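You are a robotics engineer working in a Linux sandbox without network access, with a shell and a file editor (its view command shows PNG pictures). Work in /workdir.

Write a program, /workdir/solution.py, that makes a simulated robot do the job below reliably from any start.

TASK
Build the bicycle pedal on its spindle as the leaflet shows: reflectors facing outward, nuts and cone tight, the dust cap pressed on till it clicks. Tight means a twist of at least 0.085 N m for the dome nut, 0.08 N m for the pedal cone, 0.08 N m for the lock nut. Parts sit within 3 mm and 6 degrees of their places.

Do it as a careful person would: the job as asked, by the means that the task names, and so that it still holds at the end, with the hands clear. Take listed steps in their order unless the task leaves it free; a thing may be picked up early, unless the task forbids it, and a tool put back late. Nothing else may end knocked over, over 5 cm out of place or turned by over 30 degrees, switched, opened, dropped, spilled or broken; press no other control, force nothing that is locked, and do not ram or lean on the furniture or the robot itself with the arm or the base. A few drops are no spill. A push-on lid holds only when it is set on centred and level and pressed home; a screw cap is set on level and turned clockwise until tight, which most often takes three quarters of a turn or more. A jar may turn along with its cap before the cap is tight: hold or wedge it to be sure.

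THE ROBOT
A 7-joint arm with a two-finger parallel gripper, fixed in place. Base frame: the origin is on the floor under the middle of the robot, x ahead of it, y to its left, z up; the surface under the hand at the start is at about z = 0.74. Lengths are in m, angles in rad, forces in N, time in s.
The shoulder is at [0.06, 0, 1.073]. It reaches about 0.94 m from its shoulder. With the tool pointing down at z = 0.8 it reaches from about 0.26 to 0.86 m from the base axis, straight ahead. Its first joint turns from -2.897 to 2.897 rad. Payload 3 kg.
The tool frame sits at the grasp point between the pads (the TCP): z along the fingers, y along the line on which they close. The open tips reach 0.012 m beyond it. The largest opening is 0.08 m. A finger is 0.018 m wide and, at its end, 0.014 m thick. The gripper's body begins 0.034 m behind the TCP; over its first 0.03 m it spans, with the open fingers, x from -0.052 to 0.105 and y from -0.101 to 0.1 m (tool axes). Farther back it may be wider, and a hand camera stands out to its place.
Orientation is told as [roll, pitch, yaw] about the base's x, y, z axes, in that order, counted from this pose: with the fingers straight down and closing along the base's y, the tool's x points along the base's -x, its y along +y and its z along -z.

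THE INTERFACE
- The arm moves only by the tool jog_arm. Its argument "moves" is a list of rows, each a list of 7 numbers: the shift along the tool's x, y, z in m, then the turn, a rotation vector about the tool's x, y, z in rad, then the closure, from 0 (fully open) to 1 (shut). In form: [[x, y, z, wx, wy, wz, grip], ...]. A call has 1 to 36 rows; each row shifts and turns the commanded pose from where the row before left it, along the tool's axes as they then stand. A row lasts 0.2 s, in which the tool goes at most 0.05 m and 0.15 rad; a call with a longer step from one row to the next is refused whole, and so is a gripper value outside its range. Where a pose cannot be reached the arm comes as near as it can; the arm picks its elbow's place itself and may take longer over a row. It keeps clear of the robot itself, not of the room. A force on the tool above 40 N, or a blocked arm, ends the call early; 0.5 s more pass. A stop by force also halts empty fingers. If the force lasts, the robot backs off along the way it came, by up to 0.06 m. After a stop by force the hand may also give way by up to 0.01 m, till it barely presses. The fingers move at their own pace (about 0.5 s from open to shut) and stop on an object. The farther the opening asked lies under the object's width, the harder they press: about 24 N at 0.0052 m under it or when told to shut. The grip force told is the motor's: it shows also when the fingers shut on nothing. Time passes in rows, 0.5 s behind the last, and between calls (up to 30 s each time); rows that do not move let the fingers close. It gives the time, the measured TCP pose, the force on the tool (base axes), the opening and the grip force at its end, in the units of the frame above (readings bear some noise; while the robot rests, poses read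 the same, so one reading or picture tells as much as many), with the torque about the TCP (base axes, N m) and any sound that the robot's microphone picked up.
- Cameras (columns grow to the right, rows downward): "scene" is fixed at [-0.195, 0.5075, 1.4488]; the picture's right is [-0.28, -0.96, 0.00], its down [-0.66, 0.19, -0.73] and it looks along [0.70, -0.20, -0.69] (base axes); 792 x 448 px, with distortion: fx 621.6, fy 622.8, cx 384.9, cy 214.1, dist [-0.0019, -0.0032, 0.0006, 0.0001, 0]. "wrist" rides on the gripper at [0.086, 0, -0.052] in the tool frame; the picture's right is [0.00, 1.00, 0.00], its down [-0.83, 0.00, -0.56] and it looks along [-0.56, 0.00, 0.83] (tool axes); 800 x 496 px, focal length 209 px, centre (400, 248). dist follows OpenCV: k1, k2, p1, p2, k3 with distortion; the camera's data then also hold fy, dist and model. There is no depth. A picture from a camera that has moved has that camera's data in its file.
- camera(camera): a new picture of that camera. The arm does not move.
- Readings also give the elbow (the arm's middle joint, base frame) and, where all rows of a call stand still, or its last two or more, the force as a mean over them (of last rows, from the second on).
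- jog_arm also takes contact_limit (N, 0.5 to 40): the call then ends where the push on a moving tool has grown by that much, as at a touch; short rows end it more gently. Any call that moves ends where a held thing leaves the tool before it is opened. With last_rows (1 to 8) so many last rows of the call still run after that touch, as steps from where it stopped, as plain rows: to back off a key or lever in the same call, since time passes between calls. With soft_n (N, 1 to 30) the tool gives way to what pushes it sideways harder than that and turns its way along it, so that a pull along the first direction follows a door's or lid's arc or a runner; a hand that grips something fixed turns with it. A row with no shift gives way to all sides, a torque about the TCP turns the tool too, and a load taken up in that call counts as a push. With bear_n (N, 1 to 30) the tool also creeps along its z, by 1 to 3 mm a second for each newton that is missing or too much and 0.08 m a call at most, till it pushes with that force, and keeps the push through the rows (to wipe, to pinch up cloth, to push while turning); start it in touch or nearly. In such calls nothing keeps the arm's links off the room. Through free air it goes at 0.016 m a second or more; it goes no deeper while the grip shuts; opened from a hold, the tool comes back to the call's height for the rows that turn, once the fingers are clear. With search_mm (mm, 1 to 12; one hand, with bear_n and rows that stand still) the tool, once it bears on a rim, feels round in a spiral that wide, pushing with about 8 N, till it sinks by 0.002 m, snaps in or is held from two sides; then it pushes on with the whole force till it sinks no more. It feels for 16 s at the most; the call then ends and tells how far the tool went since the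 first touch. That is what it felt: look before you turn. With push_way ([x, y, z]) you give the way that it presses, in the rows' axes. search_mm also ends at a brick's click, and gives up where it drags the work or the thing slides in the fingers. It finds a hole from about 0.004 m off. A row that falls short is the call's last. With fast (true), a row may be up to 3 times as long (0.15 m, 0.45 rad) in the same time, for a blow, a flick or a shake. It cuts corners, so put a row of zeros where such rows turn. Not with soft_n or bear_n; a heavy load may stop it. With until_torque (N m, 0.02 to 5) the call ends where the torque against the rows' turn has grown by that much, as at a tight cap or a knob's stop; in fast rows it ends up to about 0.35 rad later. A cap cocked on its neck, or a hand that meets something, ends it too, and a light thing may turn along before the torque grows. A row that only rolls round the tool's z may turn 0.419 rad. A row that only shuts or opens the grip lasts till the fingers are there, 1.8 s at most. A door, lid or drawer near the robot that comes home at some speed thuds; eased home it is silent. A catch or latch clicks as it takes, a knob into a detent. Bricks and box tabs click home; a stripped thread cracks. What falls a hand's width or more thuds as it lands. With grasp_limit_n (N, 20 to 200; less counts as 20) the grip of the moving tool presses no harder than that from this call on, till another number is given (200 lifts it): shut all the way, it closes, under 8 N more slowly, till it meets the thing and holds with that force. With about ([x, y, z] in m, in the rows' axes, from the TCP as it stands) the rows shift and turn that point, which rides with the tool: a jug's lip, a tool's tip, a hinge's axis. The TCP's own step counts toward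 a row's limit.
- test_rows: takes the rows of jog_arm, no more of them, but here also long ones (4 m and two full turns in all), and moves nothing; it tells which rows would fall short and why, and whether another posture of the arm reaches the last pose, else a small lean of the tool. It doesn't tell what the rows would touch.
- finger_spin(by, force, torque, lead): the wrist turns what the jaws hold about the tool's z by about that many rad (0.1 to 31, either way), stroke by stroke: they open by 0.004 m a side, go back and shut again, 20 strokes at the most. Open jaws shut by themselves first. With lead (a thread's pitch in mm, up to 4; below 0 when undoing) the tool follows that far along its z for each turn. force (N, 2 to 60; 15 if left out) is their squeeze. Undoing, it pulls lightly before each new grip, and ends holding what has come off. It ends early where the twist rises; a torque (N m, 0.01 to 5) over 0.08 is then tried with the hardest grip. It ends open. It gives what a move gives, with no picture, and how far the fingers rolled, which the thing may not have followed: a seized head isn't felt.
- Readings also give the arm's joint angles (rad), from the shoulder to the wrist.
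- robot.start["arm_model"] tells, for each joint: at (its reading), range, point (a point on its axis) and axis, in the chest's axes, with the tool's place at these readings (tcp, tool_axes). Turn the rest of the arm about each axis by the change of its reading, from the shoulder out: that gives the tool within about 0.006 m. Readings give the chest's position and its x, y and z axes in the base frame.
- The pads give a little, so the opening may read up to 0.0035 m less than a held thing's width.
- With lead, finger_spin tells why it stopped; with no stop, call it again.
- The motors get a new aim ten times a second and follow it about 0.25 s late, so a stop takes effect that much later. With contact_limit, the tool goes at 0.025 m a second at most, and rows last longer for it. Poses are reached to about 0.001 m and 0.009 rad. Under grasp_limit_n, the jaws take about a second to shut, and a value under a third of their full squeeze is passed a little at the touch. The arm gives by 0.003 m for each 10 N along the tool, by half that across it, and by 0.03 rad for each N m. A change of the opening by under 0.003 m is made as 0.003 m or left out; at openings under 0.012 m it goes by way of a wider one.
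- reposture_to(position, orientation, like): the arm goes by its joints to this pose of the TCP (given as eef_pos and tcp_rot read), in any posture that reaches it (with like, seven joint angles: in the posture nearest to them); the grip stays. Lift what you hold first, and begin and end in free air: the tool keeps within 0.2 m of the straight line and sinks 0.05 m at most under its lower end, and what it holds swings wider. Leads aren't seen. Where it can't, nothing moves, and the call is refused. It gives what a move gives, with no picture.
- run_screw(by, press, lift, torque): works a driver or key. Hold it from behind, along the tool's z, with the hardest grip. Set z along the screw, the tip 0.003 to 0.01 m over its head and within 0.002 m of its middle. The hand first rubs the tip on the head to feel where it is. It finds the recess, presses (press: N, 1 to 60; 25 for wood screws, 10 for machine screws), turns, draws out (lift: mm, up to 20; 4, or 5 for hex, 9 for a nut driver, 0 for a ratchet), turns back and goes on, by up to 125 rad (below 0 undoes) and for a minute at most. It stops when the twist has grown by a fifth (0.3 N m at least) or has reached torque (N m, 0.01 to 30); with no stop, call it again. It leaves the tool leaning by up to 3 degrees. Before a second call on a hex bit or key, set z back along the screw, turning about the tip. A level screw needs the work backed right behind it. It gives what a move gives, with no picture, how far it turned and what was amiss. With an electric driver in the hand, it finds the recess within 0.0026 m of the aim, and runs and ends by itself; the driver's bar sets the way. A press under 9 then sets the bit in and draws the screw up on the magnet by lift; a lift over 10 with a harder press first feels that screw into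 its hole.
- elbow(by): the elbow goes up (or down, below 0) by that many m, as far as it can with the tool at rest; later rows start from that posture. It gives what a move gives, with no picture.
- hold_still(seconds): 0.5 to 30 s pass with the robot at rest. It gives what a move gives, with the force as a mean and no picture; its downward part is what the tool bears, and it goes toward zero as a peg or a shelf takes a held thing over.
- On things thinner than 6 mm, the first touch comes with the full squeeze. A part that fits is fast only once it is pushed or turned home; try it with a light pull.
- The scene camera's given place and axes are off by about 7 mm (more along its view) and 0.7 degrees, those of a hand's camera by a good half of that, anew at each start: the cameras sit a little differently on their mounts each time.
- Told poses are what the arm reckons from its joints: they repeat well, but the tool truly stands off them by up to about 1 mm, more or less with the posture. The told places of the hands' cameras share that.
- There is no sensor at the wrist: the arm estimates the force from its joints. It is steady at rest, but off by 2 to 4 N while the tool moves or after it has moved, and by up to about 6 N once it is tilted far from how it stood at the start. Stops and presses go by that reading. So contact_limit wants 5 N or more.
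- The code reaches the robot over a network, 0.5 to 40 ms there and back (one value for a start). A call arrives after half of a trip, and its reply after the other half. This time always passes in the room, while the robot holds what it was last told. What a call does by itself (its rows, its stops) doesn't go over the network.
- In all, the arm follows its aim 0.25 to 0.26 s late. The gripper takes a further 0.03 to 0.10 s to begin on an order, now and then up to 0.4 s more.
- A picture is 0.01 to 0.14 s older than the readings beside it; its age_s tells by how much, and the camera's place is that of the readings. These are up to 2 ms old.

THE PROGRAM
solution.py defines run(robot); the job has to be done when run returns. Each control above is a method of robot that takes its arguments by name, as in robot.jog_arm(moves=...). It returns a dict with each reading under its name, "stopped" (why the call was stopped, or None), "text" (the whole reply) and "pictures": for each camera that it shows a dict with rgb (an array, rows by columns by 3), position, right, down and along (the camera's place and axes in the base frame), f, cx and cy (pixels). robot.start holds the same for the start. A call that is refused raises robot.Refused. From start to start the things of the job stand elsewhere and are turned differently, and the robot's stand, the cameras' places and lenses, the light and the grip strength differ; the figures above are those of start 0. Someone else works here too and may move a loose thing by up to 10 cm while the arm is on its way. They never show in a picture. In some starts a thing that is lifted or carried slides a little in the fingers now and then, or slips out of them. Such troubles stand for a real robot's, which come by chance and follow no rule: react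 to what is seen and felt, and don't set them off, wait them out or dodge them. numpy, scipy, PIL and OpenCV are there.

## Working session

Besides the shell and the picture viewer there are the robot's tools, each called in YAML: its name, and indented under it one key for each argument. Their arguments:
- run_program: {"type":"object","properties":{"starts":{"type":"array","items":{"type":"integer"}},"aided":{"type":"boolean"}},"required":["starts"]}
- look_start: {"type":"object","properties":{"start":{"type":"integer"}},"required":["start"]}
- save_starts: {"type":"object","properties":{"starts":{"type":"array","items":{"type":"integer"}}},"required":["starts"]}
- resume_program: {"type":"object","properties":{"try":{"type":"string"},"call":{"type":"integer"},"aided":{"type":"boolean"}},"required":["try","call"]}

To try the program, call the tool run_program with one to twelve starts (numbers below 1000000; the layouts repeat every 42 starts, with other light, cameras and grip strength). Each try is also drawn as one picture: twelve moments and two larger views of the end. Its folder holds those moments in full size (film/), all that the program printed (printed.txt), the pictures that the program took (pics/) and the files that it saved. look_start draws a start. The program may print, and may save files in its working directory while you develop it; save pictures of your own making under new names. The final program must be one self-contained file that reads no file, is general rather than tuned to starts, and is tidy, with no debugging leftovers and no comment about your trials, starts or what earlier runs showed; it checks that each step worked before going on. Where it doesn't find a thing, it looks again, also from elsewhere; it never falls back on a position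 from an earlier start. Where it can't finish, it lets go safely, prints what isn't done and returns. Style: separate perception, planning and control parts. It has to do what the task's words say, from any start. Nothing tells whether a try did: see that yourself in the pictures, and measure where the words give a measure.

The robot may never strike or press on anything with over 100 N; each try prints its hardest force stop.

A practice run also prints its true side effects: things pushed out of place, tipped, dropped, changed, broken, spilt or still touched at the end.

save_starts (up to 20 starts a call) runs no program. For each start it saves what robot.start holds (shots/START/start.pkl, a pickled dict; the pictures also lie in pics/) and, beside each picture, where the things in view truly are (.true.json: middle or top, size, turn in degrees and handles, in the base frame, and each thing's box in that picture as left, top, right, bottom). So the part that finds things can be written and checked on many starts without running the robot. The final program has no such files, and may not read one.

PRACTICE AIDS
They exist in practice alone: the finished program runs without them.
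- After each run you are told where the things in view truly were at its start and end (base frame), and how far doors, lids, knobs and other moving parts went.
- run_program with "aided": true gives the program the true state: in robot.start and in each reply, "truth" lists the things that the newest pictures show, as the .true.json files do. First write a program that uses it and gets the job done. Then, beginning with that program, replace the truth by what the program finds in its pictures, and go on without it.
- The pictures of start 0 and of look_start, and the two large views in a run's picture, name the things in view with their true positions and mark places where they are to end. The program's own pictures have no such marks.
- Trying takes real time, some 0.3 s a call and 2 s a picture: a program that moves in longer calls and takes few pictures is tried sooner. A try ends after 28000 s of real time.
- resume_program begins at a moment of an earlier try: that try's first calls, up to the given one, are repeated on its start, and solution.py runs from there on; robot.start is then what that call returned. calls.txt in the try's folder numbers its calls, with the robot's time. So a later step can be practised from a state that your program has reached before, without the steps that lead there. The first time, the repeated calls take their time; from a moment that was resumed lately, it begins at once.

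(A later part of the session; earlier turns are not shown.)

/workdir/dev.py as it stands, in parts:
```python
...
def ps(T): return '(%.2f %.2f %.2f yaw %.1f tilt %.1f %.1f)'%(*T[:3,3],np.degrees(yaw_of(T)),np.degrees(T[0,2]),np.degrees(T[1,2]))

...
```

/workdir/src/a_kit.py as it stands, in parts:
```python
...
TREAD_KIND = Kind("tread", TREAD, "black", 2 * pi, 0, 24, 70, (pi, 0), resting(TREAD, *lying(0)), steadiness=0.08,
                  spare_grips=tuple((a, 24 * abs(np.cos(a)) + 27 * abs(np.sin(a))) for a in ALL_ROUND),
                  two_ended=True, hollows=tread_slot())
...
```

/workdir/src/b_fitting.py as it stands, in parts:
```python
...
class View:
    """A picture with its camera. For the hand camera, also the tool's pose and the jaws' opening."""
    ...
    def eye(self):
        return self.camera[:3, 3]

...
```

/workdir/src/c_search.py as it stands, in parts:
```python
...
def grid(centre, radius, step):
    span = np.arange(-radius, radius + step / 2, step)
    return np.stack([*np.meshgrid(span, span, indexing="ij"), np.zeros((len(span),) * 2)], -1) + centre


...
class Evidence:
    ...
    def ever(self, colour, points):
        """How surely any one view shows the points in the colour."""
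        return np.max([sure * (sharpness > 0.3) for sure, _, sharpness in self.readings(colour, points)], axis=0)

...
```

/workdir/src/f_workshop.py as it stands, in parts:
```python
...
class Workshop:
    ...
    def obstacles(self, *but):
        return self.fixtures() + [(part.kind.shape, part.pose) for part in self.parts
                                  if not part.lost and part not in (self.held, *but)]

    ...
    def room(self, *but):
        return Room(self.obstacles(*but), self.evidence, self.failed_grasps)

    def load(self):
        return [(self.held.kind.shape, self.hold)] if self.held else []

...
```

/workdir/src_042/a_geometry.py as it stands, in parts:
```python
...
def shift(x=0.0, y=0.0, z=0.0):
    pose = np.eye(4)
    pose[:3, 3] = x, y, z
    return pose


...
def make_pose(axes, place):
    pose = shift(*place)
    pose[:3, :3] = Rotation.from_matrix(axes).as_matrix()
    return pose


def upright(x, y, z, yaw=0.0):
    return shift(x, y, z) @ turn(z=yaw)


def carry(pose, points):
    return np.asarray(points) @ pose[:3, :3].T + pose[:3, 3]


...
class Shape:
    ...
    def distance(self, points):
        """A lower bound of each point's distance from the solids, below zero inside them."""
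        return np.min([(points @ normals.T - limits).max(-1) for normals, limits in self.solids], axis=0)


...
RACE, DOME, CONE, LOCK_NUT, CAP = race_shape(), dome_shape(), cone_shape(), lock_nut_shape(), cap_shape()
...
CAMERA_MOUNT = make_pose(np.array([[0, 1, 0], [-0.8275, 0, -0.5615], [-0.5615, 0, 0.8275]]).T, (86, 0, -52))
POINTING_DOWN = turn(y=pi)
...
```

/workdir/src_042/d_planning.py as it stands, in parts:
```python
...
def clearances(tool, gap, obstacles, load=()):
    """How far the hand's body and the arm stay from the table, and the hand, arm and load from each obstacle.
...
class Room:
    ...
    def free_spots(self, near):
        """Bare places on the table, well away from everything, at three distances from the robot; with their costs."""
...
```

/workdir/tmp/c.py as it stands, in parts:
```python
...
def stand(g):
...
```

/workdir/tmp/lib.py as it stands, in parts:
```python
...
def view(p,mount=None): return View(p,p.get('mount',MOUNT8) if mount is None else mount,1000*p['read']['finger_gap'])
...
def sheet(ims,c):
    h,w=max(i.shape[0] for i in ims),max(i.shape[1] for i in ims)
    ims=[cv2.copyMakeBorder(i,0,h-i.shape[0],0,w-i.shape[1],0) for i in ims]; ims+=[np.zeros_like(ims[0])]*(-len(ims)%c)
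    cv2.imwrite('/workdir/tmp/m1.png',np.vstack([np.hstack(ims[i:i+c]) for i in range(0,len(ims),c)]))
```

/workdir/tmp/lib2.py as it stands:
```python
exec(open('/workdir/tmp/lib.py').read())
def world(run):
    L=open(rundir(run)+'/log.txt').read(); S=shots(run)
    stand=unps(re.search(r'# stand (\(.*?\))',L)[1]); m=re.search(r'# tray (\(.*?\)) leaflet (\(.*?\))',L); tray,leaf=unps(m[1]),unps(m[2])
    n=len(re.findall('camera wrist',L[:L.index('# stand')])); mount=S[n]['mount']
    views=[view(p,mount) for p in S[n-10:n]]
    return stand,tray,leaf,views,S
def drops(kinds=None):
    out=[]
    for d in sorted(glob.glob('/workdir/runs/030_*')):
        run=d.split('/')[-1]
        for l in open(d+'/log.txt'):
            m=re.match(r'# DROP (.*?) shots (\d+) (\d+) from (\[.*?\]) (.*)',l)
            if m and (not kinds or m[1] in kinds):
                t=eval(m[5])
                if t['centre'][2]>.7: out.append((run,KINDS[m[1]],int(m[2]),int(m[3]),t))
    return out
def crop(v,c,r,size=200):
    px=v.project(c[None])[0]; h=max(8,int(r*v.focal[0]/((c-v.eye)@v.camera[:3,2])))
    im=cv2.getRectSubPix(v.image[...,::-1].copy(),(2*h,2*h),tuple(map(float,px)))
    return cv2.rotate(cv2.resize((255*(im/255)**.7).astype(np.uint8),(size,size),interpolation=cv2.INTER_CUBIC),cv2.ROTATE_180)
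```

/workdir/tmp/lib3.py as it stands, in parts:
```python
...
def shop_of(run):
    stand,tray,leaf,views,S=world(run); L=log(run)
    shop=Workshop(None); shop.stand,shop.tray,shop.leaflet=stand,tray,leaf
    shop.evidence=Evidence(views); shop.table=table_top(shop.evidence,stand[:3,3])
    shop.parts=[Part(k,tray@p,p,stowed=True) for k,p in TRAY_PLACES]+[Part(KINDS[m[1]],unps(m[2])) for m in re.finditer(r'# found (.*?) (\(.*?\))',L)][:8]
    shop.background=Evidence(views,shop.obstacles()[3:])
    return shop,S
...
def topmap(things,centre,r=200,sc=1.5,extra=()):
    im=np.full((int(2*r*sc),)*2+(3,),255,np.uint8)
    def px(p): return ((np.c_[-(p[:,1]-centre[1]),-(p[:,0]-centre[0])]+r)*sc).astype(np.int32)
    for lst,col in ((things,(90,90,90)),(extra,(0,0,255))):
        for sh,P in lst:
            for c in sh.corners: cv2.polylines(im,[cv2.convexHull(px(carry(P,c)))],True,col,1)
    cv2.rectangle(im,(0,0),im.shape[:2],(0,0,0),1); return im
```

View /workdir/tmp/m1.png

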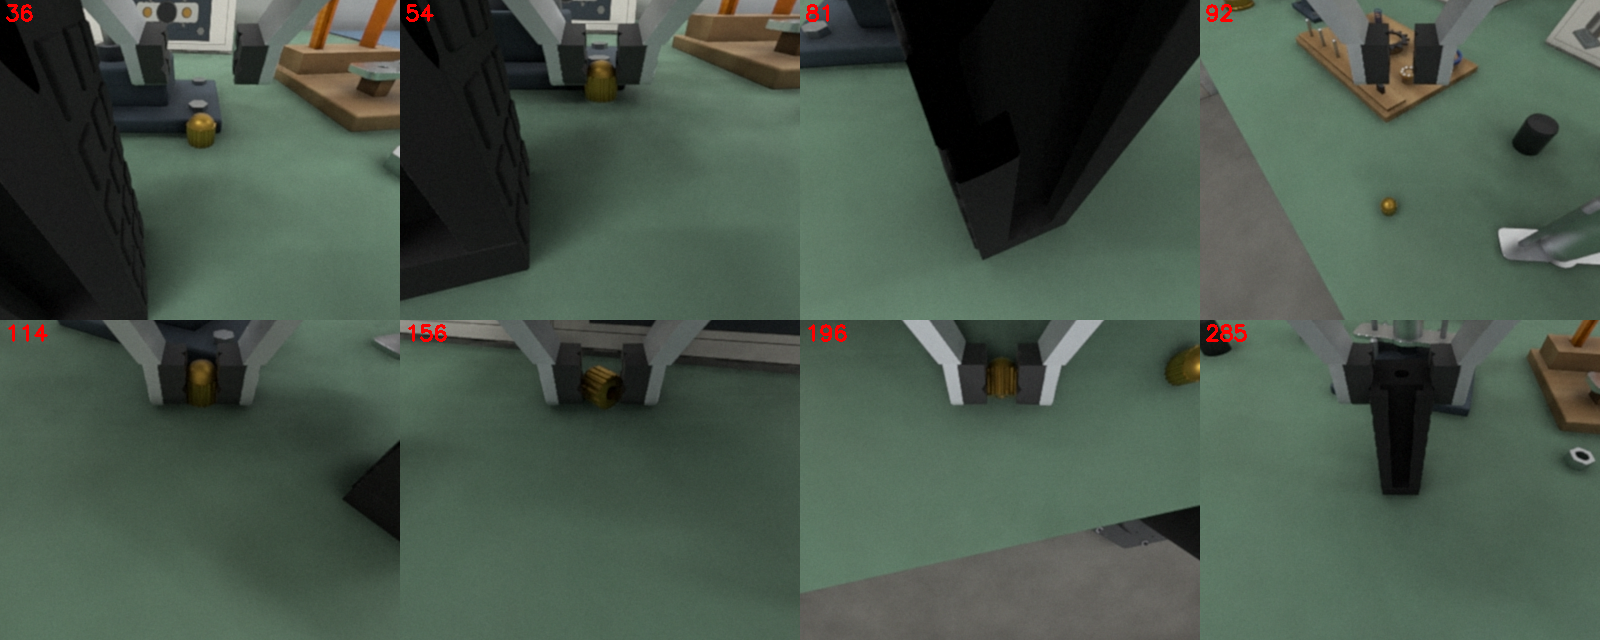

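```bash
cd /workdir; sed -n '108,112p;122,125p;135,139p' runs/044_start1031/log.txt | cut -c1-420; grep -n "def hand_shape" -B22 -A22 src/a_geometry.py; cat src/a_kit.py | sed -n 1,90p
```

```text
74 camera wrist shot 20
#  confirm dome nut (293.39 434.26 740.00 yaw -0.0 tilt -0.0 -0.0) moved 0.2 0.72
75 r163 jog_arm {'moves': 9, 'contact_limit': 9} t145 [293.2 433.7 759.4] [0.002, -0.302, 0.782] F[-0.2, 0.6, 1.4] M[-0.09, -0.05, 0.03] g27.5/0 q-0.17 {'stops so far': '1, the hardest at 40 N', 'stopped in row 8': 'the force on the tool passed its limit at 40 N (the readings are from after the stop); the commanded pose is now the measured one'}
76 r164 jog_arm {'moves': 3, 'contact_limit': 9} t146 [293.2 433.9 759.3] [0.005, -0.305, 0.782] F[-0.2, -0.1, 1.9] M[-0.01, -0.08, 0.02] g27.5/0 q-0.17 {'stops so far': '1, the hardest at 40 N', 'stopped in row 3': "touch"}
# SETBACK the hand does not come down to the part [292. 433. 759.]
85 camera wrist shot 22
#  confirm dome nut (292.93 433.77 740.00 yaw -0.0 tilt -0.0 -0.0) moved 0.7 0.65
86 r181 jog_arm {'moves': 9, 'contact_limit': 9} t163 [293.1 434.5 759.2] [0.007, -0.307, 0.782] F[-2.3, -1.6, 6.3] M[0.07, 0.11, 0.05] g27.5/0 q-0.15 {'stops so far': '1, the hardest at 40 N'}
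# SETBACK the hand does not come down to the part [292. 433. 757.]
95 camera wrist shot 24
#  confirm dome nut (293.55 434.27 740.00 yaw -0.0 tilt -0.0 -0.0) moved 0.6 0.69
96 r201 jog_arm {'moves': 9, 'contact_limit': 9} t183 [290.5 432.1 772.4] [-0.007, -0.079, -2.352] F[0.4, -0.7, 0.1] M[0.06, 0.14, 0.07] g27.5/0 q-0.32 {'stops so far': '2, the hardest at 40 N', 'stopped in row 4': 'the force on the tool passed its limit at 40 N (the readings are from after the stop); the commanded pose is now the measured one'}
97 r201 jog_arm {'moves': 7, 'contact_limit': 9} t185 [291.2 431.1 768.6] [-0.01, -0.065, -2.348] F[1.6, -1.5, -0.1] M[0.1, 0.26, -0.26] g27.5/0 q-0.30 {'stops so far': '2, the hardest at 40 N', 'stopped in row 3': "touch"}
# SETBACK the hand does not come down to the part [290. 432. 769.]
308-    return np.arctan2(-up[0], -up[2])
309-
310-
311-def heading_of(tool):
312-    return np.arctan2(-tool[0, 1], tool[1, 1])
313-
314-
315-def bearing_of(place):
316-    return np.arctan2(place[1] - SHOULDER[1], place[0] - SHOULDER[0])
317-
318-
319-def twist_of(tool):
320-    """The heading counted from the arm's own direction, within the wrist's range."""
321-    return wrap(heading_of(tool) - bearing_of(tool[:3, 3]) - TWIST_MIDDLE) + TWIST_MIDDLE
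322-
323-
324-def swivel_between(start, goal):
325-    """The turn about the vertical from one tool pose to another, the way round that the wrist can go."""
326-    return twist_of(goal) - twist_of(start) + wrap(bearing_of(goal[:3, 3]) - bearing_of(start[:3, 3]))
327-
328-
329-@lru_cache
330:def hand_shape(gap, tip=TIP):
331-    shape = Shape().solid(rectangle(-24, 24, -101, 101), -100, -34).solid(rectangle(-52, -28, -21, 21), -92, -53)
332-    shape.solid(rectangle(-32, -24, -50, 50), -100, -42)
333-    for side in SIDES:
334-        for inner, outer, z0, z1 in ((0, 13.5, -6, tip), (7, 20, -16, -6), (10, 26, -34, -16)):
335-            y0, y1 = sorted((side * (gap / 2 + inner), side * (gap / 2 + outer)))
336-            shape.solid(rectangle(-9, 9, y0, y1), z0, z1)
337-    return shape
338-
339-
340-def pinch(shape, hold):
341-    """How wide a part is between the pads, how far aside its middle is, and how insecurely it would sit there."""
342-    points, way = carry(inv(hold), PAD), hold[1, :3]
343-    left, right = shape.first_hit(points, way), -shape.first_hit(points, -way)
344-    if np.isfinite(left).sum() < 4:
345-        return 0.0, 0.0, np.inf
346-    width, patches = right.max() - left.min(), (PAD[left < left.min() + 0.3], PAD[right > right.max() - 0.3])
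347-    skew = norm(patches[0].mean(0) - patches[1].mean(0)) / max(width, 1)
348-    slips = skew > 0.4 or any(patch[:, 2].min() > TIP - 1 for patch in patches)
349-    return width, left.min() + width / 2, np.inf if slips else 6 * skew + 3 / min(map(len, patches))
350-
351-
352-CAMERA_HOUSING = Shape().solid(rectangle(78, 112, -16, 16), -78, -40).solid(rectangle(30, 90, -6, 6), -115, -62)


def resting(shape, *turns):
    """The poses of a shape that is turned in each of these ways and set on the ground."""
    poses = []
    for pose in turns:
        points = carry(pose, shape.skeleton)
        poses.append(shift(*-carry(pose, [0, 0, shape.middle[2]])[:2], -points[:, 2].min()) @ pose)
    return (np.eye(4), *poses)


def lying(*spins, tip=pi / 2):
    return [turn(y=tip) @ turn(z=spin) for spin in spins]


def hollow_end(inner, outer):
    """Pairs of points on the foot of a round part: one in its hollow, one on the rim."""
    return np.stack([np.c_[polygon(radius, 12), np.zeros(12)] for radius in (inner, outer)], 1)


def tread_slot():
    """Pairs of points on a tread: one in the mouth of its slot, one on the face beside that."""
    front = [[[15, 2.5 * side, z], [15, 8.8 * side, z]] for side in SIDES for z in (15, 30, 45, 61, 63, 65)]
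    return np.array(front + [[[9.7, y, 68], [5, y, 68]] for y in (-7, -5, -3, 3, 5, 7)])


def reflector_flanges():
    """Pairs of points on a reflector's front: one on a flange, which looks darker, and one on the lens beside it."""
    return np.array([[[1.4, 6.5 * side, z], [4.8, 2.5 * side, z]] for side in SIDES for z in range(18, 47, 7)])


ALL_ROUND, QUARTERS = tuple(np.arange(24) * pi / 12), tuple(np.arange(4) * pi / 2)


@dataclass(frozen=True, eq=False)
class Kind:
    """A kind of part, and how the hand holds it. Headings are the hand's, counted from the part's x."""
    name: str
    shape: Shape
    colour: str
    period: float               # turn about its bore after which it looks the same; 0 if it is round
    bore: float                 # radius of the hole or hollow in its top
    width: float                # between the jaws
    grip_height: float          # of the TCP over its foot, when it is fitted
    headings: tuple             # with which it can be fitted
    rests: tuple                # ways in which it can rest on the table, upright first
    slant: float = 0.0          # how far the hand may lean when it is fitted
    steadiness: float = 0.03    # tilt from which it rights itself when it is let go
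    spare_grips: tuple = ()     # headings and widths with which it can be moved, but not fitted
    two_ended: bool = False     # it looks much the same upside down, but has to be fitted the right way up
    reversible: bool = False    # it looks just the same upside down
    hollows: np.ndarray = ()    # pairs of points whose contrast tells its ends and sides apart

    @property
    def grips(self):
        return [(heading, self.width) for heading in self.headings] + list(self.spare_grips)

    @property
    def tall(self):
        return self.grip_height > 40


RACE_KIND = Kind("ball race", RACE, "pale brass", 0, 5, 18.6, 12.3, ALL_ROUND, resting(RACE), slant=0.15,
                 reversible=True)
FRAME_KIND = Kind("frame", FRAME, "steel", pi, 10, 24, 80, tuple(np.radians([-15, 15, 165, 195])),
                  resting(FRAME, *lying(pi / 2 - 0.09, pi / 2 + 0.09, tip=1.614), turn(y=pi)), steadiness=0.08,
                  spare_grips=(*((heading + pi / 4, 24) for heading in QUARTERS), (pi / 2, 61), (-pi / 2, 61)))
TREAD_KIND = Kind("tread", TREAD, "black", 2 * pi, 0, 24, 70, (pi, 0), resting(TREAD, *lying(0)), steadiness=0.08,
                  spare_grips=tuple((a, 24 * abs(np.cos(a)) + 27 * abs(np.sin(a))) for a in ALL_ROUND),
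                  two_ended=True, hollows=tread_slot())
REFLECTOR_KIND = Kind("reflector", REFLECTOR, "orange", 2 * pi, 0, 15.8, 59, (pi, 0),
                      resting(REFLECTOR, *lying(0, pi / 2)), slant=0.1, reversible=True, hollows=reflector_flanges())
PLATE_KIND = Kind("end plate", PLATE, "steel", pi, 13, 31, 8, (0, pi), resting(PLATE), slant=0.1, reversible=True)
DOME_KIND = Kind("dome nut", DOME, "brass", 0, 0, 14, 12.8, ALL_ROUND, resting(DOME, *lying(0)), steadiness=0.35,
                 two_ended=True)
CONE_KIND = Kind("cone", CONE, "dark steel", 0, 0, 20, 12.8, ALL_ROUND, resting(CONE, *lying(0)), steadiness=0.35,
                 two_ended=True)
LOCK_NUT_KIND = Kind("lock nut", LOCK_NUT, "steel", pi / 3, 4.8, 14, 12.8, ALL_ROUND[::4],
                     resting(LOCK_NUT, *lying(pi / 6)), steadiness=0.5, reversible=True,
                     spare_grips=tuple((a, 16) for a in ALL_ROUND))
CAP_KIND = Kind("dust cap", CAP, "black", 0, 0, 30, 32, ALL_ROUND, resting(CAP, *lying(0)), steadiness=0.3,
                two_ended=True, hollows=hollow_end(9, 13.5))

LOOSE_KINDS = (FRAME_KIND, TREAD_KIND, TREAD_KIND, CAP_KIND, CONE_KIND, DOME_KIND, DOME_KIND, LOCK_NUT_KIND)
TRAY_PLACES = ((RACE_KIND, upright(91.5, 1.5, 20)), (RACE_KIND, upright(84.5, 64.5, 20)),
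               (REFLECTOR_KIND, upright(13, 64.5, 10)), (REFLECTOR_KIND, upright(-33, 64.5, 10, pi)),
               (PLATE_KIND, upright(0, 0, 22)))


@dataclass(eq=False)
```

```bash
cd /workdir; cat > tmp/c12.py <<'E'
exec(open('/workdir/tmp/lib3.py').read())
run='044_start1031'
shop,S=shop_of(run)
def T(p,r): return make_pose(Rotation.from_euler("xyz",r).as_matrix()@POINTING_DOWN[:3,:3],np.array(p))
names=['table','stand','tray','leaflet']+[p.kind.name for p in shop.parts]
np.set_printoptions(suppress=True,precision=1)
for p,r in (([293.2,433.7,757.4],[0.002,-0.302,0.782]),([290.5,432.1,770],[-0.007,-0.079,-2.352])):
    t=T(p,r); c=clearances(t,27.5,shop.obstacles())
    print([(n,round(x,1)) for n,x in zip(names,c) if x<25])
    print('spindle tip',carry(inv(t),shop.stand[:3,3]+[0,0,143]))
    for q in shop.parts:
        if q.kind is TREAD_KIND and q.pose[1,3]<450: print('tread top',carry(inv(t)@q.pose,[[-12,-12,68],[15,-12,68],[15,12,68],[-12,12,68]]))
ims=[]
for i in (20,22,24,25,26,27):
    v=view(S[i]); ims.append(cv2.resize(cv2.rotate((255*(v.image[...,::-1]/255)**.7).astype(np.uint8),cv2.ROTATE_180),(533,330)))
    print(i,ps(v.tool),[(t['name'],t['centre'],t.get('tilt')) for t in S[i]['truth'] if t['name']=='rubber tread' and t['centre'][1]<.45])
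cv2.imwrite('tmp/m1.png',np.vstack([np.hstack(ims[:3]),np.hstack(ims[3:])]))
E
python3 tmp/c12.py; ls runs/044_start1031/film
```

```text
[('table', np.float64(22.2)), ('stand', np.float64(2.9)), ('dome nut', np.float64(6.2)), ('tread', np.float64(4.9))]
spindle tip [ -78.6   51.6 -107. ]
tread top [[ 40.1  42.3 -65.4]
 [ 64.9  34.9 -73.1]
 [ 58.6  11.8 -71.2]
 [ 33.9  19.2 -63.5]]
[('stand', np.float64(9.8)), ('dome nut', np.float64(9.4)), ('tread', np.float64(17.3))]
spindle tip [  37.6  -51.1 -116. ]
tread top [[-57.3 -42.1 -33.3]
 [-83.2 -34.9 -31.3]
 [-76.8 -11.7 -31.9]
 [-50.9 -18.9 -33.9]]
20 (292.44 432.98 783.03 yaw -135.1 tilt 12.0 12.2) [('rubber tread', [0.227, 0.405, 0.774], 0)]
22 (292.65 433.98 782.52 yaw -135.1 tilt 12.0 12.4) [('rubber tread', [0.227, 0.405, 0.774], 0)]
24 (291.01 432.53 779.47 yaw 45.1 tilt -3.6 -3.5) [('rubber tread', [0.227, 0.405, 0.774], 0)]
25 (291.17 430.92 850.52 yaw -120.1 tilt -2.3 -4.3) [('rubber tread', [0.227, 0.405, 0.774], 0)]
26 (291.03 430.70 779.27 yaw -120.1 tilt -2.3 -4.3) [('rubber tread', [0.227, 0.405, 0.774], 0)]
27 (297.19 427.82 754.09 yaw -120.8 tilt -2.6 -4.3) [('rubber tread', [0.227, 0.405, 0.774], 0)]
00_0s.png
01_60s.png
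02_122s.png
03_180s.png
04_288s.png
05_402s.png
06_623s.png
07_864s.png
08_1080s.png
09_1268s.png
10_1566s.png
11_1749s.png
```

View /workdir/tmp/m1.png

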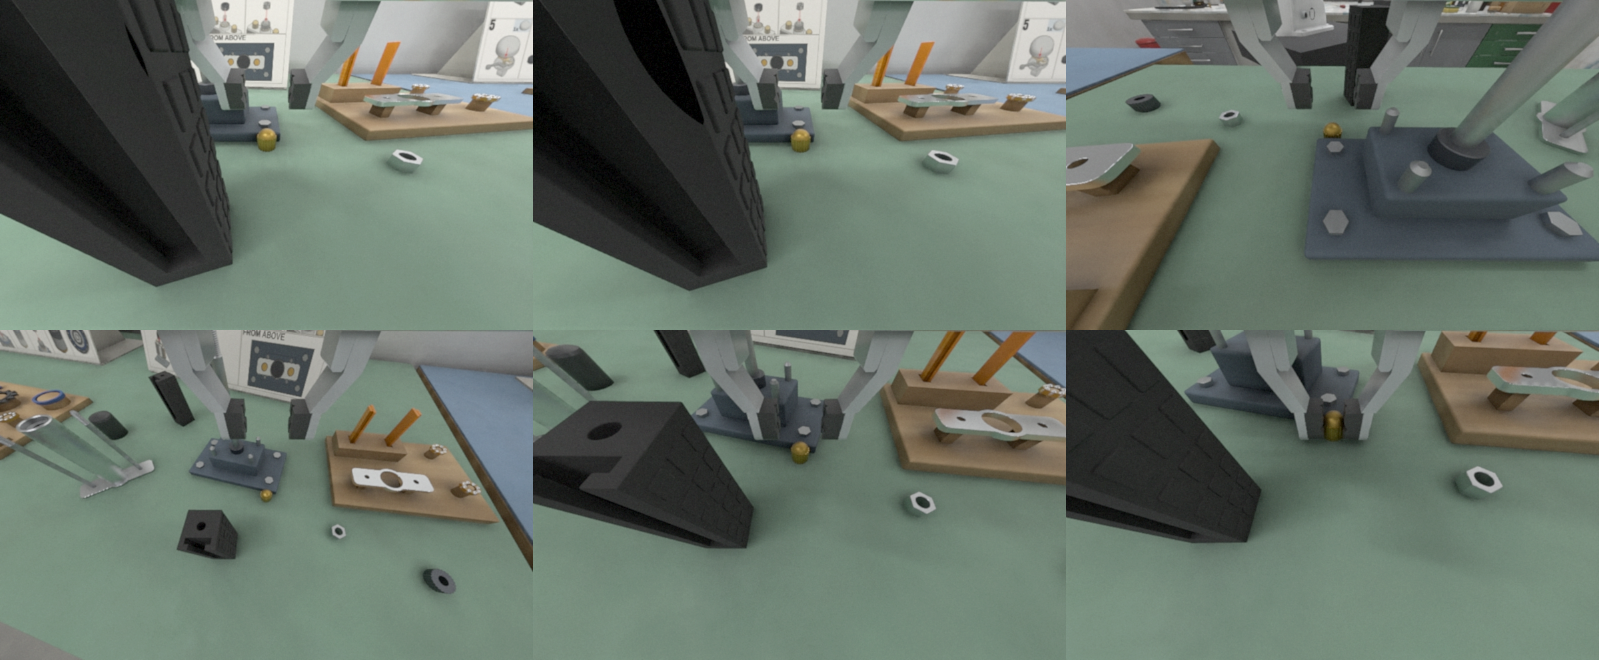

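```bash
cd /workdir; cat > tmp/c13.py <<'E'
exec(open('/workdir/tmp/lib3.py').read())
import json
def jview(f):
    d=json.load(open(f)); d['rgb']=cv2.imread(f[:-4]+'png')[...,::-1]; return View(d,CAMERA_MOUNT,30)
run=sys.argv[1]; c=np.array(eval(sys.argv[2]),float); fs=sorted(glob.glob(f'/workdir/runs/{run}/pics/*_wrist.json'))
stand=upright(394,607,740,np.radians(-44)); ims=[]
np.set_printoptions(suppress=True,precision=0)
for f in fs[-14:]:
    v=jview(f)
    if v.tool[2,3]<800:
        print(f[-14:-11],ps(v.tool),'spindle',carry(inv(shift(z=-26)@v.tool),stand[:3,3]+[0,0,143])); ims.append(crop(v,c,70,400))
while len(ims)%4: ims.append(ims[0]*0)
cv2.imwrite('/workdir/tmp/m1.png',np.vstack([np.hstack(ims[i:i+4]) for i in range(0,len(ims),4)]))
E
python3 tmp/c13.py 043_start1035 "426,579,765"; sed -n 1,135p src/a_geometry.py | grep -n "def \|^[A-Z]" 
```

```text
744 (433.72 563.74 787.90 yaw -62.1 tilt -0.1 4.6) spindle [ -65.   11. -117.]
3:Lengths are in mm, angles in rad, and poses are 4x4 matrices in the base frame.
24:def shift(x=0.0, y=0.0, z=0.0):
30:def turn(x=0.0, y=0.0, z=0.0):
36:def make_pose(axes, place):
42:def upright(x, y, z, yaw=0.0):
46:def carry(pose, points):
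50:def rotvec(pose):
54:def yaw_of(pose):
58:def tilt_of(pose):
62:def wrap(angle, period=2 * pi):
66:def polygon(radius, sides, x=0.0, y=0.0, phase=0.0):
71:def rectangle(x0, x1, y0, y1):
78:    def __init__(self):
81:    def line(self, start, end, count):
87:    def arc(self, radius, z, angles, x=0.0, y=0.0):
92:    def ring(self, radius, z, count, x=0.0, y=0.0):
95:    def outline(self, corners, z, spacing):
100:    def solid(self, corners, z0, z1, pose=np.eye(4)):
109:    def uprights(self, corners, z0, z1, count):
114:    def rod(self, radius, z0, z1, count, x=0.0, y=0.0):
118:    def ball(self, radius, z):
123:    def wireframes(self):
133:    def skeleton(self):
```

View /workdir/tmp/m1.png

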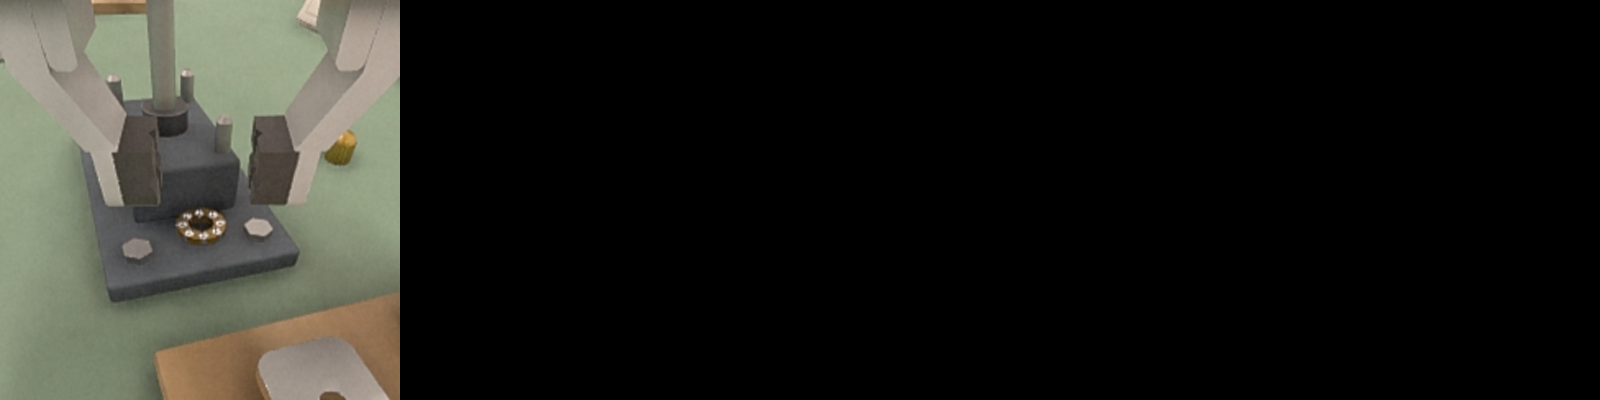

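```bash
cd /workdir; sed -i 's/fs\[-14:\]/fs[-75:]/; s/<800/<812/' tmp/c13.py; python3 tmp/c13.py 043_start1035 "426,579,765"; sed -n 100,112p src/a_geometry.py;  sed -n 133,175p src/a_geometry.py; grep -n "def stand_shape" -A24 src/a_geometry.py;  grep -n "def tray_shape" -A24 src/a_geometry.py; sed -n 288,306p src/a_geometry.py
```

```text
580 (439.24 569.93 786.97 yaw -36.7 tilt -3.2 -0.2) spindle [ -64.    2. -119.]
679 (440.57 576.01 786.66 yaw 169.0 tilt -0.8 -0.2) spindle [  53.   21. -122.]
744 (433.72 563.74 787.90 yaw -62.1 tilt -0.1 4.6) spindle [ -65.   11. -117.]
    def solid(self, corners, z0, z1, pose=np.eye(4)):
        sides = np.roll(corners, -1, 0) - corners
        normals = np.c_[sides[:, 1], -sides[:, 0]] / norm(sides, axis=1)[:, None]
        limits = np.r_[(normals * corners).sum(1), z1, -z0]
        normals = np.r_[np.c_[normals, np.zeros(len(normals))], [[0, 0, 1], [0, 0, -1]]] @ pose[:3, :3].T
        self.solids.append((normals, limits + normals @ pose[:3, 3]))
        self.corners.append(carry(pose, [[*corner, z] for z in (z0, z1) for corner in corners]))
        return self

    def uprights(self, corners, z0, z1, count):
        for corner in corners:
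            self.line([*corner, z0], [*corner, z1], count)
        return self
    def skeleton(self):
        points = np.concatenate(self.wireframes)
        return points[np.unique(np.round(points / 3), axis=0, return_index=True)[1]]

    @cached_property
    def middle(self):
        return (self.skeleton.min(0) + self.skeleton.max(0)) / 2

    @cached_property
    def radius(self):
        return norm(self.skeleton - self.middle, axis=1).max()

    def edges(self, eye):
        """Points and tangents of all edges, with the outlines of rods and balls as seen from eye."""
        points, tangents = [np.reshape(self.points, (-1, 3))], [np.reshape(self.tangents, (-1, 3))]
        for x, y, radius, heights in self.rods:
            way = eye[:2] - [x, y]
            half = np.arccos(min(1, radius / norm(way)))
            for angle in np.arctan2(way[1], way[0]) + np.array([-half, half]):
                foot = [x + radius * np.cos(angle), y + radius * np.sin(angle), 0]
                points.append(foot + np.outer(heights, [0, 0, 1]))
                tangents.append(np.tile([0, 0, 1.0], (len(heights), 1)))
        for radius, centre in self.balls:
            way, *across = np.linalg.svd([eye - centre])[2]
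            spokes = polygon(1, 32) @ across
            points.append(centre + radius * spokes)
            tangents.append(np.cross(way, spokes))
        return np.concatenate(points), np.concatenate(tangents)

    def chords(self, points, way, grow=0.0):
        """For each solid: after how many times way the points enter it, and after how many they leave it."""
        for normals, limits in self.solids:
            outside, rate = points @ normals.T - limits - grow, way @ normals.T
            crossing = -outside / np.where(rate == 0, 1e-12, rate)
            yield np.where(rate < 0, crossing, -np.inf).max(-1), np.where(rate >= 0, crossing, np.inf).min(-1)

    def hides(self, points, eye, grow=-0.25):
        chords = self.chords(points, eye - points, grow)
        return np.any([enter.clip(min=0) < leave.clip(max=1) for enter, leave in chords], axis=0)

    def first_hit(self, points, way):
        """Where lines through the points first meet the shape, in multiples of way; infinite where they miss it."""
        return np.min([np.where(enter < leave, enter, np.inf) for enter, leave in self.chords(points, way)], axis=0)
191:def stand_shape():
192-    shape = Shape()
193-    base, block = STAND_BASE, rectangle(-31.4, 31.4, -20.5, 20.5)
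194-    shape.outline(base, 0.5, 6).outline(base, 7.3, 6).solid(base, 0, 7.3)
195-    shape.outline(block, 28.6, 8).solid(block, 7, 28.6)
196-    for a in SIDES:
197-        for b in SIDES:
198-            shape.outline(polygon(5.2, 6, 49 * a, 23 * b, pi / 6), 11.6, 1.7)
199-            shape.rod(2.9, 29, 40, 3, 24 * a, 15.85 * b).ring(1.45, 41.4, 8, 24 * a, 15.85 * b)
200-    shape.rod(8.8, 29, 36.7, 2).ring(8.8, 36.7, 16)
201-    shape.rod(4.5, 37, 119.1, 24).ring(4.5, 119.1, 20)
202-    return shape.rod(3.95, 119, 141.2, 14).ring(3.95, 141.2, 20).ring(3.0, SPINDLE_TIP, 24)
203-
204-
205-def add_plate(shape, z):
206-    for a in SIDES:
207-        shape.line([44 * a, -8, z], [44 * a, 8, z], 8).arc(15.5, z, a * np.linspace(1.02, 2.12, 8))
208-        for b in SIDES:
209-            shape.line([10 * a, 12.05 * b, z], [40 * a, 12.05 * b, z], 12)
210-            shape.arc(5, z, np.arctan2(b, a) + np.array([-0.45, 0, 0.45]), 39 * a, 7.05 * b)
211-    return shape.solid(rectangle(-44, 44, -12, 12), 0, z).solid(polygon(15.5, 16), 0, z)
212-
213-
214-def plate_shape():
215-    shape = add_plate(Shape(), 4).ring(12.45, 4, 36)
269:def tray_shape():
270-    """The origin lies under the end plate's middle."""
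271-    board, block = TRAY_BOARD, rectangle(-55, 35, 45.7, 83.2)
272-    shape = Shape().outline(board, 9.5, 6).outline(board, 0, 6).solid(board, 0, 9.5)
273-    return shape.outline(block, 25.7, 6).solid(block, 9.5, 25.7)
274-
275-
276-def leaflet_shape():
277-    """A sheet that leans on a prop. The origin is the middle of its front foot, and y points to its back."""
278-    shape = Shape().solid(np.array([[0, 0], [193, 0], [165, 265]]), -210, 210, turn(z=pi / 2) @ turn(x=pi / 2))
279-    corners = np.array([[-210, 0, 0], [210, 0, 0], [210, 165, 265], [-210, 165, 265]])
280-    for a, b in zip(corners, np.roll(corners, 1, 0)):
281-        shape.line(a, b, 30)
282-    return shape
283-
284-
285-TRAY, LEAFLET = tray_shape(), leaflet_shape()
286-WHOLE_PEDAL = Shape().solid(rectangle(-44, 44, -12, 12), 38, 129).solid(polygon(15.5, 16), 38, 149)
287-STAND, PLATE, FRAME, TREAD, REFLECTOR = stand_shape(), plate_shape(), frame_shape(), tread_shape(), reflector_shape()
288-RACE, DOME, CONE, LOCK_NUT, CAP = race_shape(), dome_shape(), cone_shape(), lock_nut_shape(), cap_shape()
289-
290-# ---- The hand, in the tool frame. ----
291-
292-TIP = 12.0
293-PAD = np.array([[x, 0, z] for x in np.linspace(-9, 9, 10) for z in np.linspace(-6, TIP, 10)])
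RACE, DOME, CONE, LOCK_NUT, CAP = race_shape(), dome_shape(), cone_shape(), lock_nut_shape(), cap_shape()

# ---- The hand, in the tool frame. ----

TIP = 12.0
PAD = np.array([[x, 0, z] for x in np.linspace(-9, 9, 10) for z in np.linspace(-6, TIP, 10)])
OPEN = 80.0
CAMERA_MOUNT = make_pose(np.array([[0, 1, 0], [-0.8275, 0, -0.5615], [-0.5615, 0, 0.8275]]).T, (86, 0, -52))
POINTING_DOWN = turn(y=pi)
SHOULDER = np.array([60.0, 0.0, 1073.0])
TWIST_MIDDLE, TWIST_SPAN = pi / 4, 2.86


def tool_pose(place, heading, lean=0.0):
    """The hand camera looks along heading, and lean swings the fingertips that way."""
    return upright(*place, heading) @ turn(y=-lean) @ POINTING_DOWN


def lean_of(up):
```

View /workdir/tmp/m1.png

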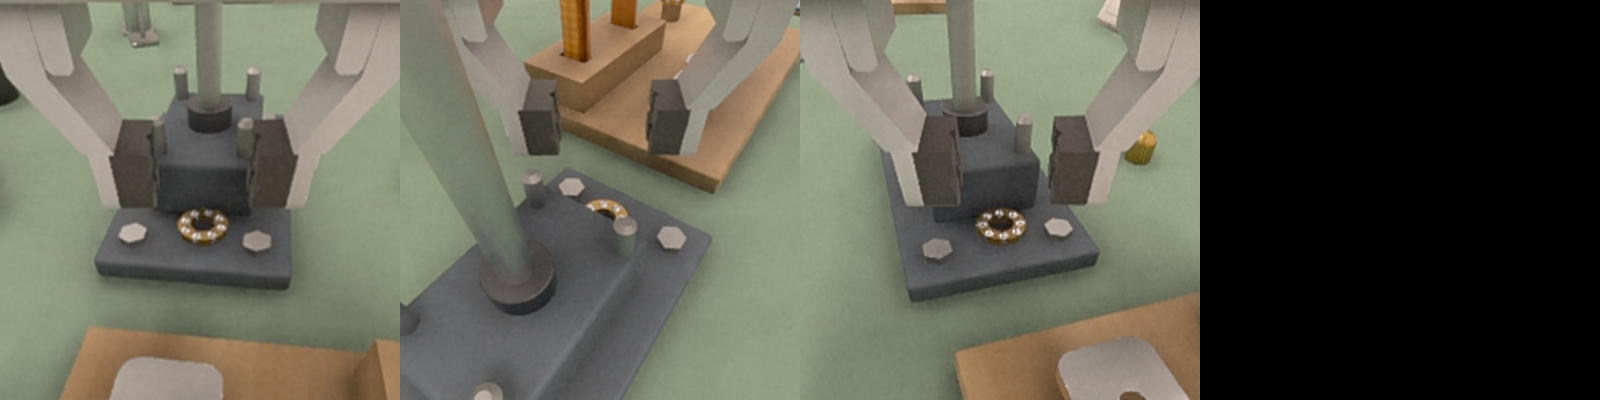

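```bash
cd /workdir; cp -r src src_043; cat tmp/p3.py | head -40; cat tmp/lib.py; python3 -c "
import pickle; w=pickle.load(open('tmp/worlds42.pkl','rb')); print(type(w),len(w)); print(str(w[0])[:900])"; sed -n 114,131p src/a_geometry.py; sed -n 176,190p src/a_geometry.py; tail -3 src/a_geometry.py
```

```text
exec(open('tmp/lib.py').read())
NAME={'pedal frame':FRAME_KIND,'rubber tread':TREAD_KIND,'dome nut':DOME_KIND,'pedal cone':CONE_KIND,'lock nut':LOCK_NUT_KIND,'dust cap':CAP_KIND}
W=pickle.load(open('tmp/worlds42.pkl','rb'))
def world(s):
    st,lf,tray,poses=W[s]
    P=[Part(k,tray@p) for k,p in TRAY_PLACES]+[Part(NAME[n],p) for n,p in poses]
    for i in (6,8):
        if norm(P[i].pose[:2,3])>norm(P[i+1].pose[:2,3]): P[i],P[i+1]=P[i+1],P[i]
    return st,lf,tray,[P[i] for i in (0,5,6,7,2,3,4,8,9,1,10,11,12)]
class Bare:
    def ever(s,c,p): return np.ones(p.shape[:2])
BUILT=[(RACE,shift(z=36)),(FRAME,shift(z=38.5)),(TREAD,shift(28,0,41.6)),(TREAD,upright(-28,0,41.6,pi)),None,None,(PLATE,shift(z=109.5))]
def obst(s,i):
    st,lf,tray,order=world(s); b=[(sh,st@p) for sh,p in filter(None,BUILT[:i])]
    return [(STAND,st),(LEAFLET,lf),(TRAY,tray)]+[(q.kind.shape,q.pose) for q in order[i+1:]]+b,['table','stand','leaflet','tray']+[q.kind.name for q in order[i+1:]]+['built']*9
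if __name__=='__main__':
  N=0
  for s in W:
    st,lf,tray,order=world(s)
    for i,p in enumerate(order):
        if i in (0,4,5,6,9): 
            obs,names=obst(s,i)
            if not grasp_for_fitting(p.kind,p.pose,Room(obs,Bare()),lambda h:0): print(s,'TRAY PART',p.kind.name)
            continue
        if grasp_for_fitting(p.kind,p.pose,Room([(STAND,st),(LEAFLET,lf),(TRAY,tray),(WHOLE_PEDAL,st)],Bare()),lambda h:0):
            if grasp_for_fitting(p.kind,p.pose,Room(obst(s,i)[0],Bare()),lambda h:0): continue
        N+=1; out=[]
        others=[q for q in order if q is not p]
        for obs,names in (([(STAND,st),(LEAFLET,lf),(TRAY,tray)]+[(q.kind.shape,q.pose) for q in others],['table','stand','leaflet','tray']+[q.kind.name for q in others]),obst(s,i)):
            R=[]
            for c,g in sorted(leaning_grasps(p.kind,p.pose),key=lambda a:a[0]):
                cl=clearances(g.tool,g.width+SPARE_GAP,obs); R.append((cl.min(),names[cl.argmin()],np.degrees(lean_of(g.tool[2,:3])).round(),np.degrees(twist_of(g.tool)).round(),round(reach_left(g.tool)),round(g.width)))
                if R[-1][0]>6: break
            R.sort(key=lambda r:-r[0]); out.append(R[0] if R else (-99,))
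            if out[-1][0]>6: break
        if max(o[0] for o in out)<6: print(s,p.kind.name,'r%.0f'%norm(p.pose[:2,3]-SHOULDER[:2]),'spindle at',carry(inv(upright(*p.pose[:3,3],bearing_of(p.pose[:3,3]))),st[:3,3])[:2].round(),[('%.1f'%r[0],*map(str,r[1:])) for r in out])
  print(N,'moves')
import sys,pickle,glob
sys.path.insert(0,'/workdir'); sys.path.insert(0,'/workdir/tmp')
NOTES=[]
def note(*a): NOTES.append(' '.join(map(str,a)))
def tag(t): pass
for f in sorted(glob.glob('/workdir/src/*.py')): exec(open(f).read())
from mont import mont
from truth import things
D=np.radians
def start(s): return pickle.load(open(f'/workdir/shots/{s}/start.pkl','rb'))
def tool_of(r): return make_pose(Rotation.from_euler("xyz", r["tcp_rot"]).as_matrix() @ POINTING_DOWN[:3, :3], 1000*np.array(r['eef_pos']))
def ps(T): return '(%.2f %.2f %.2f yaw %.1f tilt %.1f %.1f)'%(*T[:3,3],np.degrees(yaw_of(T)),np.degrees(T[0,2]),np.degrees(T[1,2]))
MOUNT8=CAMERA_MOUNT@shift(.71,-.55,4.26)@turn(0,-.00113,-.0017)
def rundir(run): return sorted(glob.glob('/workdir/runs/'+run+'*'),key=len)[0]
class Shot(dict):
    def __missing__(s,k):
        if k!='rgb': raise KeyError(k)
        return cv2.imread(s['file'])[...,::-1].copy()
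def shots(run):
    d=rundir(run); S=[Shot(p) for p in pickle.load(open(d+'/shots.pkl','rb'))]
    F=sorted(glob.glob(d+'/pics/*_wrist.png'),key=lambda f:int(f.split('/')[-1].split('_')[0]))
    for p,f in zip(S,F[len(F)-len(S):]): p['file']=f
    return S
def view(p,mount=None): return View(p,p.get('mount',MOUNT8) if mount is None else mount,1000*p['read']['finger_gap'])
def overlay(v,items,sc=3,pad=25,box=None,label='',rot=True,occl=()):
    im=cv2.resize((255*(v.image[...,::-1]/255)**.75).astype(np.uint8),None,fx=sc,fy=sc,interpolation=cv2.INTER_CUBIC); allp=[]
    for sh,P in items:
        _,px,_=v.model_edges(sh,P,occl); allp.append(px)
        for q in (px+.5)*sc: cv2.circle(im,(int(q[0]),int(q[1])),1,(0,0,255),-1)
    allp=np.concatenate(allp)
    if box is None:
        if len(allp)==0: return np.zeros((20,20,3),np.uint8)
        box=np.r_[allp.min(0)-pad,allp.max(0)+pad].clip(0).astype(int)
    x0,y0,x1,y1=np.array(box)*sc; im=im[y0:y1,x0:x1]
    im=cv2.rotate(im,cv2.ROTATE_180) if rot else im.copy(); cv2.putText(im,label,(4,16),0,.55,(0,255,255),2); return im
import re
KINDS={k.name:k for k in (*LOOSE_KINDS,RACE_KIND,PLATE_KIND,REFLECTOR_KIND)}
def unps(t):
    x,y,z,yaw,a,b=map(float,re.findall(r'-?\d+\.\d+',t)[:6]); a,b=D(a),D(b); n=np.array([a,b,np.sqrt(max(0,1-a*a-b*b))])
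    X=np.array([np.cos(D(yaw)),np.sin(D(yaw)),0]); X[2]=-(X@n)/max(n[2],1e-3); X/=norm(X)
    return make_pose(np.c_[X,np.cross(n,X),n],(x,y,z))
def picks(run):
    """(kind, pose on table, index of gripped shot, index of flight shot, confirm shots)"""
    out=[]; cur=None; conf=[]
    for l in open(rundir(run)+'/log.txt'):
        m=re.search(r'camera wrist shot (\d+)',l)
        if m: shot=int(m[1])
        m=re.match(r'#  confirm (.*?) (\(.*\))',l)
        if m: kind,pose=KINDS[m[1]],unps(m[2]); conf=conf[-1:]+[shot]
        if 'at rest' in l: cur=[kind,pose,shot,None,conf]; out.append(cur)
        if 'in flight' in l and cur and cur[3] is None: cur[3]=shot
    return out
def sheet(ims,c):
    h,w=max(i.shape[0] for i in ims),max(i.shape[1] for i in ims)
    ims=[cv2.copyMakeBorder(i,0,h-i.shape[0],0,w-i.shape[1],0) for i in ims]; ims+=[np.zeros_like(ims[0])]*(-len(ims)%c)
    cv2.imwrite('/workdir/tmp/m1.png',np.vstack([np.hstack(ims[i:i+c]) for i in range(0,len(ims),c)]))
<class 'dict'> 42
(array([[-7.06601649e-01, -7.07611553e-01, -1.79317248e-07,
         3.95239697e+02],
       [ 7.07611553e-01, -7.06601649e-01, -9.30025092e-08,
         3.94729870e+02],
       [-6.08962135e-08, -1.92602683e-07,  1.00000000e+00,
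         7.39999997e+02],
       [ 0.00000000e+00,  0.00000000e+00,  0.00000000e+00,
         1.00000000e+00]]), array([[ 8.67328474e-01,  4.97736193e-01,  0.00000000e+00,
         4.63125000e+02],
       [-4.97736193e-01,  8.67328474e-01, -0.00000000e+00,
         5.61875000e+02],
       [-0.00000000e+00,  0.00000000e+00,  1.00000000e+00,
         7.40000000e+02],
       [ 0.00000000e+00,  0.00000000e+00,  0.00000000e+00,
         1.00000000e+00]]), array([[ 6.81998360e-01,  7.31353702e-01,  0.00000000e+00,
         5.11000000e+02],
       [-7.31353702e-01,  6.81998360e-01,  0.00000000e+00,
         2.50000000e+02],
       [ 0.00000000e+00,  0.00000000e+00,  1.
    def rod(self, radius, z0, z1, count, x=0.0, y=0.0):
        self.rods.append((x, y, radius, np.linspace(z0, z1, count + 2)[1:-1]))
        return self.solid(polygon(radius, 16, x, y), z0, z1)

    def ball(self, radius, z):
        self.balls.append((radius, np.array([0, 0, z])))
        return self

    @cached_property
    def wireframes(self):
        """For each solid, points all along its edges."""
        frames = []
        for corners in self.corners:
            low, high = np.split(corners, 2)
            ends = zip(np.r_[low, high, low], np.r_[np.roll(low, 1, 0), np.roll(high, 1, 0), high])
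            frames.append(np.concatenate([np.linspace(a, b, 2 + int(norm(b - a) / 10)) for a, b in ends]))
        return frames


    def distance(self, points):
        """A lower bound of each point's distance from the solids, below zero inside them."""
        return np.min([(points @ normals.T - limits).max(-1) for normals, limits in self.solids], axis=0)


# ---- The kit. Each part has its origin at the foot of its bore, and z up. ----

TABLE_Z = 740.0
SPINDLE_TIP = 143.0
ROD_X, ROD_TIP = 28.0, 83.0
SIDES = (-1, 1)
STAND_BASE, TRAY_BOARD = rectangle(-62, 62, -36, 36), rectangle(-62, 122, -32, 91.3)



CAMERA_HOUSING = Shape().solid(rectangle(78, 112, -16, 16), -78, -40).solid(rectangle(30, 90, -6, 6), -115, -62)
HAND_BODY = np.concatenate([*hand_shape(0).corners[:3], CAMERA_HOUSING.corners[0]])
```

```bash
cd /workdir; cat > tmp/c14.py <<'E'
exec(open('/workdir/tmp/lib3.py').read())
ims=[]
for run in ['044_start1031','044_start1035','042_start94','042_start89','042_start100','042_start87','042_start84','042_start99']:
    shop,S=shop_of(run)
    spots=shop.room().free_spots(shop.stand[:3,3]+[-60,-60,0])
    im=topmap([(shop.table,np.eye(4))]+shop.obstacles(),shop.stand[:3,3],550,.36,[(DOME,shift(*s)) for c,s in spots]+[(CAP,shift(0,0,740))])
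    pts=grid(shop.stand[:3,3],550,1/.36)[:396,:396]; g=shop.evidence.ever('table',pts)[::-1,::-1]
    im[...,0]=np.minimum(im[...,0],255-(g*90).astype(np.uint8))
    ims.append(im); print(run,[(round(c,1),round(float(shop.table.distance(s)))) for c,s in spots],[round(float(shop.table.distance(p.pose[:3,3]))) for p in shop.parts[5:]])
sheet(ims,4)
E
python3 tmp/c14.py
```

```text
044_start1031 [(np.float64(0.0), -72), (np.float64(0.0), -72), (np.float64(0.4), -65)] [-153, -276, -177, -100, -110, -282, -152, -228]
044_start1035 [(np.float64(2.9), -28), (np.float64(0.3), -84), (np.float64(0.0), -77)] [-132, -179, -112, -79, -157, -110, -193, -50]
042_start94 [(np.float64(1.9), -22), (np.float64(0.0), -62), (np.float64(0.6), -72)] [-115, -57, -36, -121, -148, -194, -115, -112]
042_start89 [(np.float64(0.0), -71), (np.float64(0.7), -69), (np.float64(0.0), -75)] [-126, -266, -197, -103, -215, -243, -253, -218]
042_start100 [(np.float64(0.0), -69), (np.float64(0.0), -83), (np.float64(0.9), -71)] [-174, -37, -152, -85, -109, -138, -109, -146]
042_start87 [(np.float64(0.4), -76), (np.float64(0.0), -76), (np.float64(0.5), -156)] [-58, -217, -256, -289, -117, -227, -238, -147]
042_start84 [(np.float64(0.0), -107), (np.float64(0.0), -150), (np.float64(1.2), -65)] [-176, -288, -119, -60, -166, -149, -228, -92]
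042_start99 [(np.float64(0.0), -70), (np.float64(0.2), -99), (np.float64(0.3), -70)] [-275, -253, -226, -174, -153, -80, -217, -162]
```

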